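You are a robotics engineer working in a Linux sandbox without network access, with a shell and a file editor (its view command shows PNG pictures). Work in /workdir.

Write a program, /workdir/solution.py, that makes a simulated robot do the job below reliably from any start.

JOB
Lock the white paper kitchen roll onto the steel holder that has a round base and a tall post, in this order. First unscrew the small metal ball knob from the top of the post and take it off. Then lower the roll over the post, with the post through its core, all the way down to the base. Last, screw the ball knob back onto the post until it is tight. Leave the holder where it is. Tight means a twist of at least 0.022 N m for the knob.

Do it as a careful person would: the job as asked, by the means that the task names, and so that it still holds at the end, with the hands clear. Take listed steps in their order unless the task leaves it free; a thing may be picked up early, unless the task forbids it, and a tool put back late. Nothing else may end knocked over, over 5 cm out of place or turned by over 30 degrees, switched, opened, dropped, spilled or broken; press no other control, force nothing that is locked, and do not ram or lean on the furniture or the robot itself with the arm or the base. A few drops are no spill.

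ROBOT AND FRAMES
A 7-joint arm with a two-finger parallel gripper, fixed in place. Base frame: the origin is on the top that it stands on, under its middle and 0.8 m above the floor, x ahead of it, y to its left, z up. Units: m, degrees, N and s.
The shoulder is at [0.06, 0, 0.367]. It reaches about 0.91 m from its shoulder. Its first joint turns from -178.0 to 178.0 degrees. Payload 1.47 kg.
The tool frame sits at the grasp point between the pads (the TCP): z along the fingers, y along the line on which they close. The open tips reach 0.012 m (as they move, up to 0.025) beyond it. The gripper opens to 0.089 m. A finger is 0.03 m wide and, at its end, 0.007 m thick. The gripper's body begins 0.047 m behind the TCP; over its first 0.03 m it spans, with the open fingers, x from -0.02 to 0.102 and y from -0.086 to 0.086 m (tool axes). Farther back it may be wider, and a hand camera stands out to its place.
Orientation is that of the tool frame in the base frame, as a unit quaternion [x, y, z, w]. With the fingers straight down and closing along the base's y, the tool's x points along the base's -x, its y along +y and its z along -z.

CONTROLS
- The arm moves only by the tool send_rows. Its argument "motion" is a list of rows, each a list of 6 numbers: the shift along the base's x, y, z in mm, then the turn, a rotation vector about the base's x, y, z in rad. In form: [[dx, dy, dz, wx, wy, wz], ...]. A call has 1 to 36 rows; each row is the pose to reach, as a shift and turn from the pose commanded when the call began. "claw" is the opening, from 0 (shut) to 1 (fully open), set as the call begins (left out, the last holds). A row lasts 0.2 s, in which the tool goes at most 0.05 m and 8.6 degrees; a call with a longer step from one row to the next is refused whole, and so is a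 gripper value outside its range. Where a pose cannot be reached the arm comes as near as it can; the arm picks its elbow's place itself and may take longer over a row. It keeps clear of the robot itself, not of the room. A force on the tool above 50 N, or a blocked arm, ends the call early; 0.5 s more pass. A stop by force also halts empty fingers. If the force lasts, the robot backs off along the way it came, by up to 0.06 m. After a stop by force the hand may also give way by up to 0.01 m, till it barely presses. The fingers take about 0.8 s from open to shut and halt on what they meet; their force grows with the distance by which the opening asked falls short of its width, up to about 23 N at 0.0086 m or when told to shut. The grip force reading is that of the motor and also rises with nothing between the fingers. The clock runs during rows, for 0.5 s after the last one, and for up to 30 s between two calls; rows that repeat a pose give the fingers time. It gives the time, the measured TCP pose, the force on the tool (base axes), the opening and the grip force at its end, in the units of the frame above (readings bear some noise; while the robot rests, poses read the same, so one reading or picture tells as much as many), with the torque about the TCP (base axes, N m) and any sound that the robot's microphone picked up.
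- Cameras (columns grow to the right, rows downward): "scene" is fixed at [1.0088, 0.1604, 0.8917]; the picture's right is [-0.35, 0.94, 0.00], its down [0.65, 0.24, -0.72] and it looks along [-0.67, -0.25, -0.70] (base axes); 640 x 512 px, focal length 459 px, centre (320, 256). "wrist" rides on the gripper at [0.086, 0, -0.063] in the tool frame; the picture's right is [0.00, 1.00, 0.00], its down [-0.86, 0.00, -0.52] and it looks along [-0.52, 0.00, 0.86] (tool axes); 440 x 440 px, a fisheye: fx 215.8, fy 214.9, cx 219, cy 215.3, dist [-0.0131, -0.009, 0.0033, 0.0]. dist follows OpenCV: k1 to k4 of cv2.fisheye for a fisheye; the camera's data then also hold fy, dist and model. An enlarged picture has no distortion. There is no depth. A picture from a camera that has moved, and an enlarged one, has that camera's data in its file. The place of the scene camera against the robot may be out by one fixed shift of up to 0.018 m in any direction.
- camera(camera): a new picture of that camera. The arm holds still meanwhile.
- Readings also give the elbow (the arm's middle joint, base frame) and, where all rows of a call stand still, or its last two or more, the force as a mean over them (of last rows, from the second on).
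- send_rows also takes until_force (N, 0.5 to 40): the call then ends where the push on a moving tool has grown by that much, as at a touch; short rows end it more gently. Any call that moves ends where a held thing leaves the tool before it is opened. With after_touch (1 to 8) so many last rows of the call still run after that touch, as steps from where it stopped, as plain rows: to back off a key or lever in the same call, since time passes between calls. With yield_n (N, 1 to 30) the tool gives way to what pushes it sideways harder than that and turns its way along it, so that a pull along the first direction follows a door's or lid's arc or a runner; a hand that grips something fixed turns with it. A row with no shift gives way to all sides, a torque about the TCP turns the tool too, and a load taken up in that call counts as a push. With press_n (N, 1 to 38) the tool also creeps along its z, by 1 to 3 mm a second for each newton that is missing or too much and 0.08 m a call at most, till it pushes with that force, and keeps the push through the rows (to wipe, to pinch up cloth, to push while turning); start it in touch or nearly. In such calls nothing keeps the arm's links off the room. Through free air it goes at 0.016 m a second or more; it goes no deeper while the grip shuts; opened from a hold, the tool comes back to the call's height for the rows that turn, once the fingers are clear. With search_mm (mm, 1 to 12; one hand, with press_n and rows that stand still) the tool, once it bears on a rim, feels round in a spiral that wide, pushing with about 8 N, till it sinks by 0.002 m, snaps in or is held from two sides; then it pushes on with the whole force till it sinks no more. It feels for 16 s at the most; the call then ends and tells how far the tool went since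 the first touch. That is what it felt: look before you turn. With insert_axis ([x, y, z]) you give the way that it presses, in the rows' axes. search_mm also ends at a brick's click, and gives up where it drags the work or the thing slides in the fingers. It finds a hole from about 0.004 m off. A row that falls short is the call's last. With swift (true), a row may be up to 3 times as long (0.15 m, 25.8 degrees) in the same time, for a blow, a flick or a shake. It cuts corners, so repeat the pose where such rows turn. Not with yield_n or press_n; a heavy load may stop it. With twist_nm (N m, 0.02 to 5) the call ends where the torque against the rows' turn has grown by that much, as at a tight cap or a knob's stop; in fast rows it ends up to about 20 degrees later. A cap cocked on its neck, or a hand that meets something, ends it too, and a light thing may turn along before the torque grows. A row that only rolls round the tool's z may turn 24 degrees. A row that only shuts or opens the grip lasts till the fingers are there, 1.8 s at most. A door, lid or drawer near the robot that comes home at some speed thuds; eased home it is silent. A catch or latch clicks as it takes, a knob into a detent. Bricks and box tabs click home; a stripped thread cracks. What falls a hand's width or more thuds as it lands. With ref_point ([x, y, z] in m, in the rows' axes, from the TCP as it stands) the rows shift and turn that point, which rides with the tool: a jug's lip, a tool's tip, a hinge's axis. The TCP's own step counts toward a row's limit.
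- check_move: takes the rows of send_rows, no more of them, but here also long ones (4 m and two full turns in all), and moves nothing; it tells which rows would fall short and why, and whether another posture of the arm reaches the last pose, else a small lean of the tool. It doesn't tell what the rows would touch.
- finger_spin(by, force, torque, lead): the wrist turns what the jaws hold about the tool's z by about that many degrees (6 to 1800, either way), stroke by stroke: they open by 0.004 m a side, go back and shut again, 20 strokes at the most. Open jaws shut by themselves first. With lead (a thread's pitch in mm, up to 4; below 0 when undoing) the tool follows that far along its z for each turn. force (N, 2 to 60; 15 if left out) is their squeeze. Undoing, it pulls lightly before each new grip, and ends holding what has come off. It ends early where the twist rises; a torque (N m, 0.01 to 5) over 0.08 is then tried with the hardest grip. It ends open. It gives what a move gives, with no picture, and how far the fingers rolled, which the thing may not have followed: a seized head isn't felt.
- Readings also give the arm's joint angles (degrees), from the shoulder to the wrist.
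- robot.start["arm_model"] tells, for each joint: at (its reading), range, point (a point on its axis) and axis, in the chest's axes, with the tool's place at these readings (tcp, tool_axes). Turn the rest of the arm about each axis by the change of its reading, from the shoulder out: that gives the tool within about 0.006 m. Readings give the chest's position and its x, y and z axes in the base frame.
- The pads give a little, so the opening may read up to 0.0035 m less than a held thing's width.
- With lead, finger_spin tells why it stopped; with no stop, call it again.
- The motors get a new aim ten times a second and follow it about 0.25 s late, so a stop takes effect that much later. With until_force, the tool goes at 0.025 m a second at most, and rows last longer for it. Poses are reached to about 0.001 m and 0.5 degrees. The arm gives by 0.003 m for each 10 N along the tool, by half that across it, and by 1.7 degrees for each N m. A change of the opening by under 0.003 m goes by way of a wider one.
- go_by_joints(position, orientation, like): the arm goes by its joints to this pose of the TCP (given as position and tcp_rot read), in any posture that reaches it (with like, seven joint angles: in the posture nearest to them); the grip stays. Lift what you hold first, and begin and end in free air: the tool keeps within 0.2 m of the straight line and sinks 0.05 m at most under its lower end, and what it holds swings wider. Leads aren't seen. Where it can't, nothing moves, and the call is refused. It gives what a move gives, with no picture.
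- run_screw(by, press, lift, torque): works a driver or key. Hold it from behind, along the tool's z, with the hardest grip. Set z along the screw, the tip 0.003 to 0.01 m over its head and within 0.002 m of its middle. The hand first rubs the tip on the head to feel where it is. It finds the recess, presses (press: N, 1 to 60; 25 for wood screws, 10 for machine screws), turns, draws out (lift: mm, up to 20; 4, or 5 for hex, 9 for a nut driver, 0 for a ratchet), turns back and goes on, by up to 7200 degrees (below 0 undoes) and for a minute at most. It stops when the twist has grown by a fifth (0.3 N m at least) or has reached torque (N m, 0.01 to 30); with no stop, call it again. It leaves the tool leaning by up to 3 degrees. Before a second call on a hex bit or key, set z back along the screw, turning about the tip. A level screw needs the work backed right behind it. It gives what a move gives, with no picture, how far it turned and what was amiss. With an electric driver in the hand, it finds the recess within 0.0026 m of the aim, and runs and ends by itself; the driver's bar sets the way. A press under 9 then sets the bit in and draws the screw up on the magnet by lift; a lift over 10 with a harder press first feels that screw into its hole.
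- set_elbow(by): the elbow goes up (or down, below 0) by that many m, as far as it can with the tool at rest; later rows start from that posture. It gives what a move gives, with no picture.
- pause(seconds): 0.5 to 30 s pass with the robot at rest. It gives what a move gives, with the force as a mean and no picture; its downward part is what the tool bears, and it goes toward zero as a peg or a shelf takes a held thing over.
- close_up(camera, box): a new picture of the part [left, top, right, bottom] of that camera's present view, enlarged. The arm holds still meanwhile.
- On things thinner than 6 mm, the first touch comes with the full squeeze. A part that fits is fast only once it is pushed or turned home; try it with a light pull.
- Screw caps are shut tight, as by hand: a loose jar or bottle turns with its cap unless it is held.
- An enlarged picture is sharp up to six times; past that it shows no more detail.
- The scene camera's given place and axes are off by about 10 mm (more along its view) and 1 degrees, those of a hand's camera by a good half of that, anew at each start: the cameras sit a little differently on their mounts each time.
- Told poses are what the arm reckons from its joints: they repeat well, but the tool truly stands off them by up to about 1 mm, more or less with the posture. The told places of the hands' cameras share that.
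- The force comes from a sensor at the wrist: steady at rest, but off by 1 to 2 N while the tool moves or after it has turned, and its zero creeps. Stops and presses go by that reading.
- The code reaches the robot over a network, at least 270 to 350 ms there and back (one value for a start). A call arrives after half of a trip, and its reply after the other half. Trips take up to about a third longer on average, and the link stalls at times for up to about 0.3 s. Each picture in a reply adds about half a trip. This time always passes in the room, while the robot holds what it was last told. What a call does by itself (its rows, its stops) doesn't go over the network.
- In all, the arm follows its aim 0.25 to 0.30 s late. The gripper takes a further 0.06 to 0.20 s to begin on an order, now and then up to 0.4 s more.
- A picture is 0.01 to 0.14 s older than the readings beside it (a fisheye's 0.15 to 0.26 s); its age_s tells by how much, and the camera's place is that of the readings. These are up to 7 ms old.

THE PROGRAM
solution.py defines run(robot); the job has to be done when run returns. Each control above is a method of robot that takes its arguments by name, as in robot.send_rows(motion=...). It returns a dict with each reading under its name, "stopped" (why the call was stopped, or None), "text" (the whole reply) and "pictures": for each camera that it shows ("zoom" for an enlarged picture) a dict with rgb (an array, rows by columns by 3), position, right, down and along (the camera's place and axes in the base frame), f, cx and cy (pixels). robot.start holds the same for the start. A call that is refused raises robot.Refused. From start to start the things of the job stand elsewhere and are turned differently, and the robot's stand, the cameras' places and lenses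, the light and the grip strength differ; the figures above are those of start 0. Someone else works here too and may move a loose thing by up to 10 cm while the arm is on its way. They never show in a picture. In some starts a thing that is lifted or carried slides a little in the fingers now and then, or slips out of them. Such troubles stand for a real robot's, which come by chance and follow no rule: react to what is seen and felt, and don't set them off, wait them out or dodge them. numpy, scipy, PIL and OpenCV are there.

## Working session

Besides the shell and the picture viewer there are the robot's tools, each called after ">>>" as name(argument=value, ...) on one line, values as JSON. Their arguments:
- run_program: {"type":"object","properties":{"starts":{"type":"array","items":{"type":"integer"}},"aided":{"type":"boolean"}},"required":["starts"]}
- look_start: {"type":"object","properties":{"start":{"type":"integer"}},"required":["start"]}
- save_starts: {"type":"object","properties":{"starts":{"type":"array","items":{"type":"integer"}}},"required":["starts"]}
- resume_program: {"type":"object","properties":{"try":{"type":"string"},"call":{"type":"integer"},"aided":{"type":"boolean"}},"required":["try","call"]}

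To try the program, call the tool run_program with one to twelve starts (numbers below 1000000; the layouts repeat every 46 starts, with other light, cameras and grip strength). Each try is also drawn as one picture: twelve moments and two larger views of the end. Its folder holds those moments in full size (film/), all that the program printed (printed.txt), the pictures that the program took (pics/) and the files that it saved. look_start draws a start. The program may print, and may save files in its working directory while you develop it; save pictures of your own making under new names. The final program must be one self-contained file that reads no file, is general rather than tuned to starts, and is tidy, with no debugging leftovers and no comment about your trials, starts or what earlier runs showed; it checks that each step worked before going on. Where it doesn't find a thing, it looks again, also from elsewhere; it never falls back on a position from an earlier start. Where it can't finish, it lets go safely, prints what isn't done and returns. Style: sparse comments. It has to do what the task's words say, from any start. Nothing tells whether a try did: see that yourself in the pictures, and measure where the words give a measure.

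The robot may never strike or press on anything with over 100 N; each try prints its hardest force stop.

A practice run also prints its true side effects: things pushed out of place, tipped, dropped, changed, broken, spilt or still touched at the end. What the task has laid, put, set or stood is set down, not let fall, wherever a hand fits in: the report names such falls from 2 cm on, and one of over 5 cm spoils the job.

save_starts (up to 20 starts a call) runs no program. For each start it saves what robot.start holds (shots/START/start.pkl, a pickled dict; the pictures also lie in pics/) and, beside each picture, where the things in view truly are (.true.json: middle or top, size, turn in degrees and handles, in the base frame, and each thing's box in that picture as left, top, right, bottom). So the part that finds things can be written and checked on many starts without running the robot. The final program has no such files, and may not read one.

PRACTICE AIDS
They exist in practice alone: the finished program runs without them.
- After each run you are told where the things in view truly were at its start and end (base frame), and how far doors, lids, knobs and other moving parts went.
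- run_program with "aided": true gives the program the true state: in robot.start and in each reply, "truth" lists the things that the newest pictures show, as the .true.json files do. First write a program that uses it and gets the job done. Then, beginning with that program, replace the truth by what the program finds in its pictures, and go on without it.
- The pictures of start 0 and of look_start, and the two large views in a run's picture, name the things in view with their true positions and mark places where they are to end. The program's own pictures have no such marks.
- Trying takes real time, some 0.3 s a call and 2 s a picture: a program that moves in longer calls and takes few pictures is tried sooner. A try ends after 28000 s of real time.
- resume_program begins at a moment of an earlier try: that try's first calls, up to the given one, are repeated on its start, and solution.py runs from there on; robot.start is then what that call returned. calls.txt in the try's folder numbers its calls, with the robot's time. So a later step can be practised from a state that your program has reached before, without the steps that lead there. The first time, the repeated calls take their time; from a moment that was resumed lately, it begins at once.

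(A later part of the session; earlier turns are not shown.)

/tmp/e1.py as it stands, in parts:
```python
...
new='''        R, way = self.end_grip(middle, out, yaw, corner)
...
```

View /workdir/a.png

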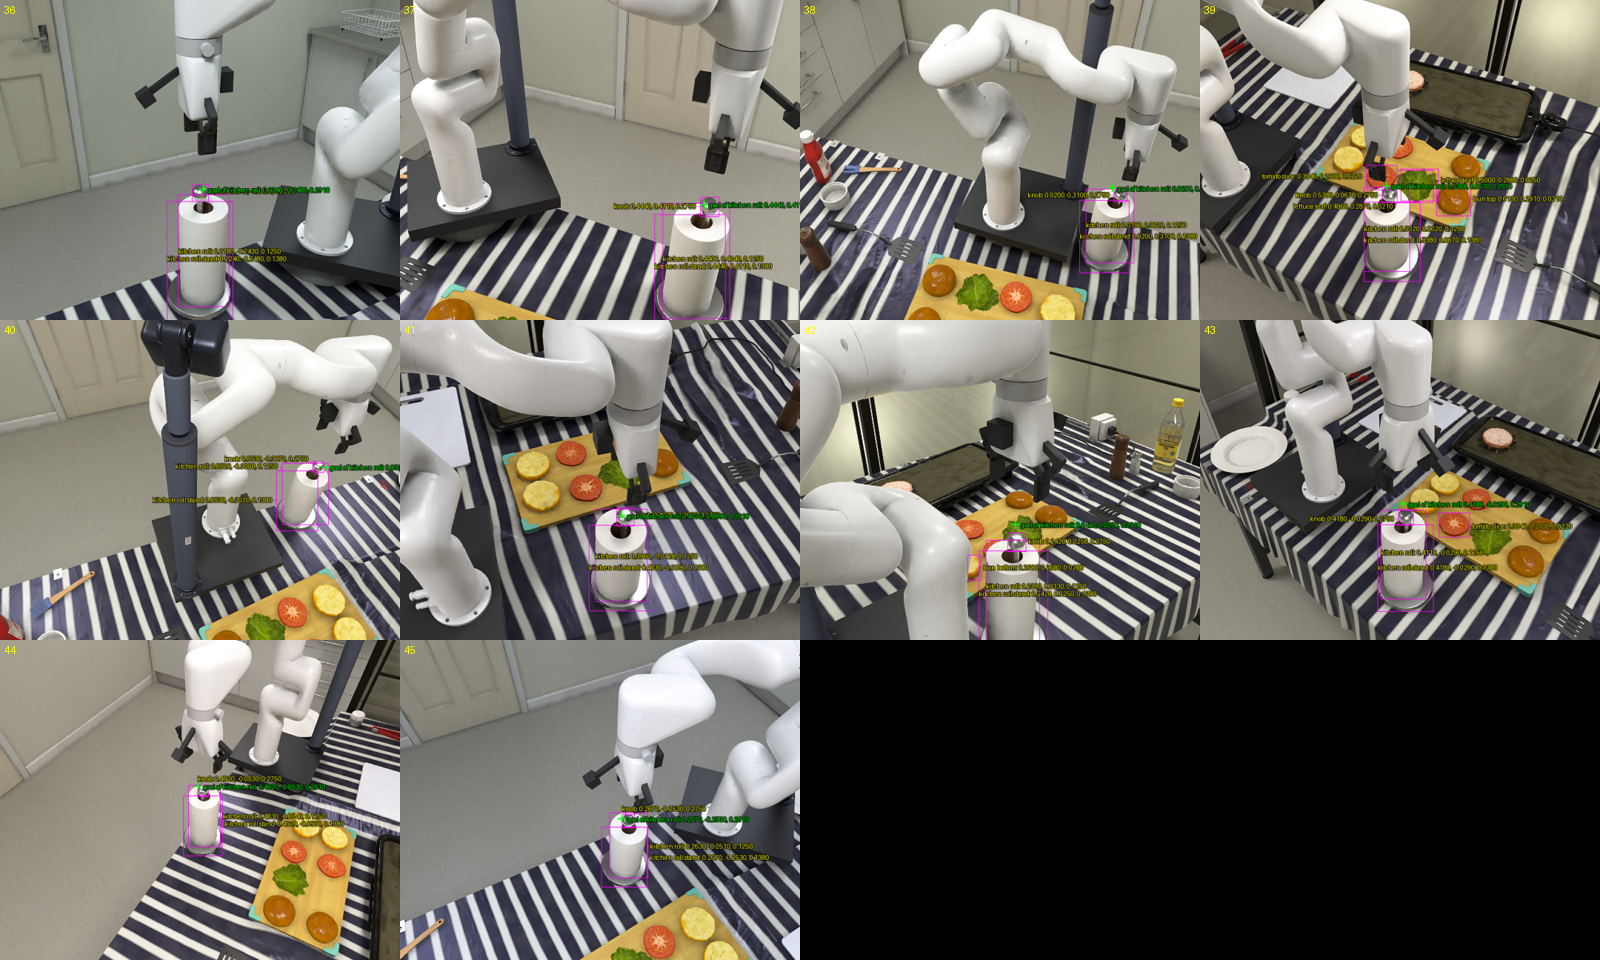

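View /workdir/b.png

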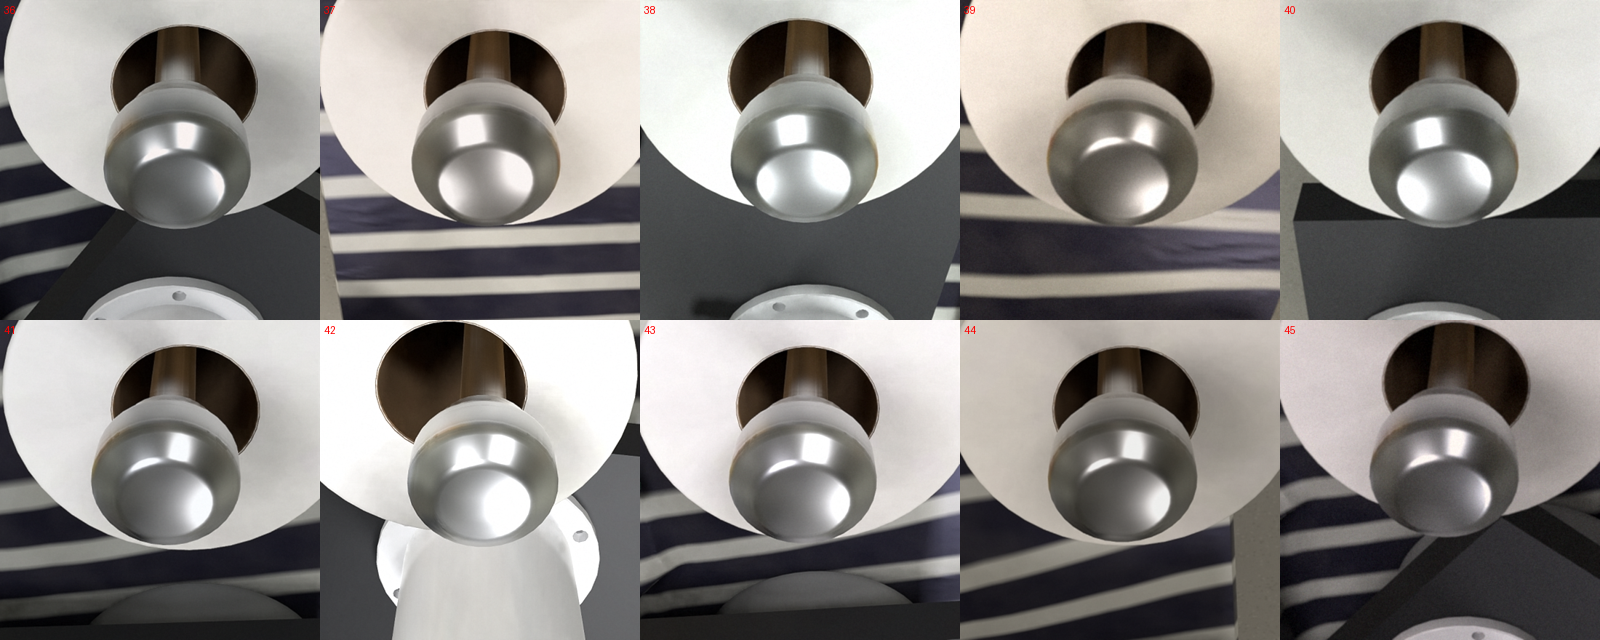

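>>> run_program(starts=[66,188,191,192,193,194,195,197,199,201,203,206], aided=false)

```text
start 66: the simulator could not run this start; take another

start 188: the program ran to its end; ended at 748 s after 154 calls; force stops 0; side effects: none; picture: runs/057_start188/film.png
truly, at the start (base frame, m): kitchen roll stand middle [0.231, -0.045, 0.138], turned -121.0 degrees; kitchen roll middle [0.426, 0.015, 0.113], turned -141.0 degrees; knob middle [0.231, -0.045, 0.275], turned -121.0 degrees
truly, at the end (base frame, m): kitchen roll stand middle [0.232, -0.046, 0.138], turned -128.0 degrees; kitchen roll middle [0.233, -0.04, 0.125], turned 103.0 degrees; knob middle [0.232, -0.046, 0.275], turned 160.0 degrees
Done: the roll is on the holder and the knob is tight.

start 191: the program ran to its end; ended at 670 s after 181 calls; force stops 0; side effects: none; picture: runs/057_start191/film.png
truly, at the start (base frame, m): kitchen roll stand middle [0.251, 0.032, 0.138], turned 71.0 degrees; kitchen roll middle [0.742, 0.027, 0.113], turned 134.0 degrees; knob middle [0.251, 0.032, 0.275], turned 72.0 degrees
truly, at the end (base frame, m): kitchen roll stand middle [0.252, 0.03, 0.138], turned 69.0 degrees; kitchen roll middle [0.251, 0.036, 0.125], turned 42.0 degrees; knob middle [0.252, 0.03, 0.275], turned -73.0 degrees; bun bottom middle [0.268, 0.268, 0.028]
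Looking for the knob: the knob slipped out of the fingers.
Looking for the knob: the knob slipped out of the fingers.
Done: the roll is on the holder and the knob is tight.

start 192: the program ran to its end; ended at 598 s after 148 calls; force stops 0; side effects: none; picture: runs/057_start192/film.png
truly, at the start (base frame, m): kitchen roll stand middle [0.445, 0.049, 0.138], turned 171.0 degrees; kitchen roll middle [0.661, -0.024, 0.113], turned 60.0 degrees; knob middle [0.445, 0.049, 0.275], turned 171.0 degrees
truly, at the end (base frame, m): kitchen roll stand middle [0.442, 0.049, 0.138], turned 167.0 degrees; kitchen roll middle [0.434, 0.044, 0.125], turned 65.0 degrees; knob middle [0.443, 0.049, 0.275], turned 114.0 degrees; tomato slice middle [0.394, 0.26, 0.022]; lettuce leaf middle [0.5, 0.288, 0.025], its own corners [[0.467, 0.245, 0.024], [0.52, 0.24, 0.022], [0.546, 0.325, 0.037], [0.461, 0.318, 0.03]], 100% lying open
Done: the roll is on the holder and the knob is tight.

start 193: the program ran to its end; ended at 646 s after 167 calls; force stops 0; side effects: none; picture: runs/057_start193/film.png
truly, at the start (base frame, m): kitchen roll stand middle [0.445, 0.016, 0.138], turned -73.0 degrees; kitchen roll middle [0.778, 0.067, 0.113], turned -142.0 degrees; knob middle [0.445, 0.016, 0.275], turned -73.0 degrees
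truly, at the end (base frame, m): kitchen roll stand middle [0.444, 0.016, 0.138], turned -73.0 degrees; kitchen roll middle [0.437, 0.01, 0.125], turned -146.0 degrees; knob middle [0.444, 0.016, 0.275], turned -131.0 degrees
Looking for the knob: the knob slipped out of the fingers.
Done: the roll is on the holder and the knob is tight.

start 194: the program ran to its end; ended at 647 s after 154 calls; force stops 0; side effects: none; picture: runs/057_start194/film.png
truly, at the start (base frame, m): kitchen roll stand middle [0.363, 0.056, 0.138], turned 79.0 degrees; kitchen roll middle [0.628, -0.031, 0.113], turned -122.0 degrees; knob middle [0.363, 0.056, 0.275], turned 79.0 degrees
truly, at the end (base frame, m): kitchen roll stand middle [0.363, 0.058, 0.138], turned 77.0 degrees; kitchen roll middle [0.356, 0.056, 0.125], turned -112.0 degrees; knob middle [0.363, 0.058, 0.275], turned 169.0 degrees; tomato slice middle [0.394, 0.26, 0.022]; bun bottom middle [0.268, 0.268, 0.028]
Done: the roll is on the holder and the knob is tight.

start 195: the program ran to its end; ended at 799 s after 234 calls; force stops 0; side effects: none; picture: runs/057_start195/film.png
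truly, at the start (base frame, m): kitchen roll stand middle [0.366, 0.008, 0.138], turned -15.0 degrees; kitchen roll middle [0.869, 0.049, 0.113], turned -66.0 degrees; knob middle [0.366, 0.008, 0.275], turned -15.0 degrees
truly, at the end (base frame, m): kitchen roll stand middle [0.364, 0.004, 0.138], turned -20.0 degrees; kitchen roll middle [0.358, 0.007, 0.125], turned -68.0 degrees; knob middle [0.364, 0.004, 0.275], turned -81.0 degrees
truly, parts that move: tomato ketchup bottle flip lid turns from 0 (shut) to 150 (open) degrees: -0 at the start, -0 to -0 on the way, -0 at the end
Looking for the knob: the knob slipped out of the fingers.
Looking for the knob: the knob slipped out of the fingers.
Looking for the knob: the knob slipped out of the fingers.
Looking for the knob: the knob slipped out of the fingers.
Done: the roll is on the holder and the knob is tight.

start 197: the program ran to its end; ended at 621 s after 153 calls; force stops 0; side effects: none; picture: runs/057_start197/film.png
truly, at the start (base frame, m): kitchen roll stand middle [0.3, -0.022, 0.138], turned 1.0 degrees; kitchen roll middle [0.776, -0.044, 0.113], turned 26.0 degrees; knob middle [0.3, -0.022, 0.275], turned 1.0 degrees
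truly, at the end (base frame, m): kitchen roll stand middle [0.297, -0.025, 0.138], turned -6.0 degrees; kitchen roll middle [0.298, -0.017, 0.125], turned -71.0 degrees; knob middle [0.297, -0.025, 0.275], turned -129.0 degrees; bun bottom middle [0.268, 0.218, 0.028]
Done: the roll is on the holder and the knob is tight.

start 199: the program ran to its end; ended at 708 s after 148 calls; force stops 0; side effects: none; picture: runs/057_start199/film.png
truly, at the start (base frame, m): kitchen roll stand middle [0.227, -0.012, 0.138], turned -123.0 degrees; kitchen roll middle [0.729, 0.01, 0.113], turned 81.0 degrees; knob middle [0.227, -0.012, 0.275], turned -123.0 degrees
truly, at the end (base frame, m): kitchen roll stand middle [0.225, -0.012, 0.138], turned -128.0 degrees; kitchen roll middle [0.224, -0.004, 0.125], turned -15.0 degrees; knob middle [0.225, -0.012, 0.275], turned 152.0 degrees
Done: the roll is on the holder and the knob is tight.

start 201: the program ran to its end; ended at 612 s after 147 calls; force stops 0; side effects: none; picture: runs/057_start201/film.png
truly, at the start (base frame, m): kitchen roll stand middle [0.286, -0.005, 0.138], turned 79.0 degrees; kitchen roll middle [0.834, 0.093, 0.113], turned -139.0 degrees; knob middle [0.286, -0.005, 0.275], turned 79.0 degrees
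truly, at the end (base frame, m): kitchen roll stand middle [0.286, -0.008, 0.138], turned 73.0 degrees; kitchen roll middle [0.287, -0.002, 0.125], turned 116.0 degrees; knob middle [0.286, -0.008, 0.275], turned -50.0 degrees
truly, parts that move: tomato ketchup bottle flip lid turns from 0 (shut) to 150 (open) degrees: -0 at the start, -0 to -0 on the way, -0 at the end
Done: the roll is on the holder and the knob is tight.

start 203: the program ran to its end; ended at 621 s after 145 calls; force stops 0; side effects: none; picture: runs/057_start203/film.png
truly, at the start (base frame, m): kitchen roll stand middle [0.341, 0.058, 0.138], turned 73.0 degrees; kitchen roll middle [0.553, -0.031, 0.113], turned -63.0 degrees; knob middle [0.341, 0.058, 0.275], turned 73.0 degrees
truly, at the end (base frame, m): kitchen roll stand middle [0.341, 0.057, 0.138], turned 72.0 degrees; kitchen roll middle [0.333, 0.057, 0.125], turned -48.0 degrees; knob middle [0.341, 0.057, 0.275], turned -70.0 degrees; tomato slice middle [0.394, 0.26, 0.022]; bun bottom middle [0.268, 0.268, 0.028]
Done: the roll is on the holder and the knob is tight.

start 206: the program ran to its end; ended at 651 s after 160 calls; force stops 0; side effects: none; picture: runs/057_start206/film.png
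truly, at the start (base frame, m): kitchen roll stand middle [0.388, 0.06, 0.138], turned 175.0 degrees; kitchen roll middle [0.685, 0.044, 0.113], turned 167.0 degrees; knob middle [0.388, 0.06, 0.275], turned 175.0 degrees
truly, at the end (base frame, m): kitchen roll stand middle [0.387, 0.06, 0.138], turned 171.0 degrees; kitchen roll middle [0.38, 0.057, 0.125], turned 169.0 degrees; knob middle [0.387, 0.06, 0.275], turned -1.0 degrees; tomato slice middle [0.344, 0.26, 0.022]; lettuce leaf middle [0.45, 0.288, 0.025], its own corners [[0.417, 0.245, 0.024], [0.47, 0.24, 0.022], [0.496, 0.325, 0.037], [0.411, 0.318, 0.03]], 100% lying open; lettuce leaf middle [0.446, 0.287, 0.021], its own corners [[0.395, 0.262, 0.019], [0.479, 0.236, 0.021], [0.474, 0.328, 0.027], [0.399, 0.326, 0.023]], 100% lying open
Done: the roll is on the holder and the knob is tight.
```

```bash
cd /workdir; cmp solution.py old/solution_056_final.py && echo same; grep -c slipped runs/05[67]_*/printed.txt | grep -v ":0"; python3 - <<'E'
from PIL import Image, ImageDraw
import glob
o=Image.new('RGB',(1600,960))
for i,d in enumerate(sorted(glob.glob('runs/057_start*/film.png'))):
    im=Image.open(d).convert('RGB').crop((70,600,570,1000)).resize((400,320))
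    ImageDraw.Draw(im).text((4,4),d[14:17],fill=(255,255,0)); o.paste(im,(400*(i%4),320*(i//4)))
o.save('a.png')
E
```

```text
same
runs/056_start40/printed.txt:1
runs/056_start41/printed.txt:2
runs/056_start45/printed.txt:1
runs/057_start191/printed.txt:2
runs/057_start193/printed.txt:1
runs/057_start195/printed.txt:4
```

View /workdir/a.png

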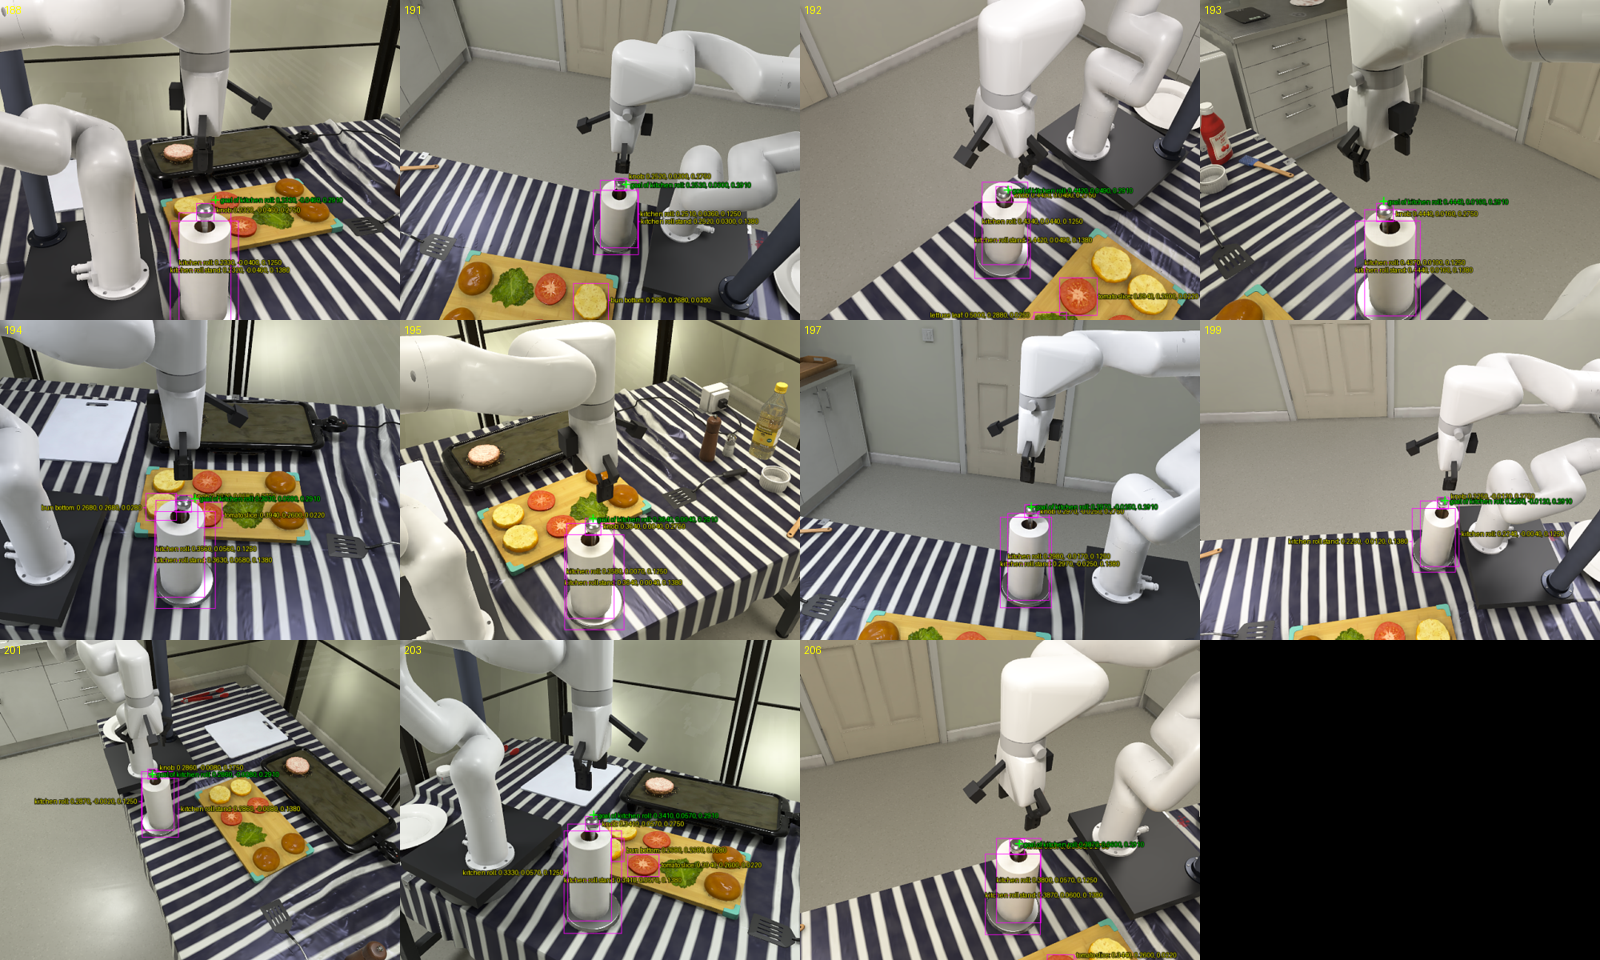

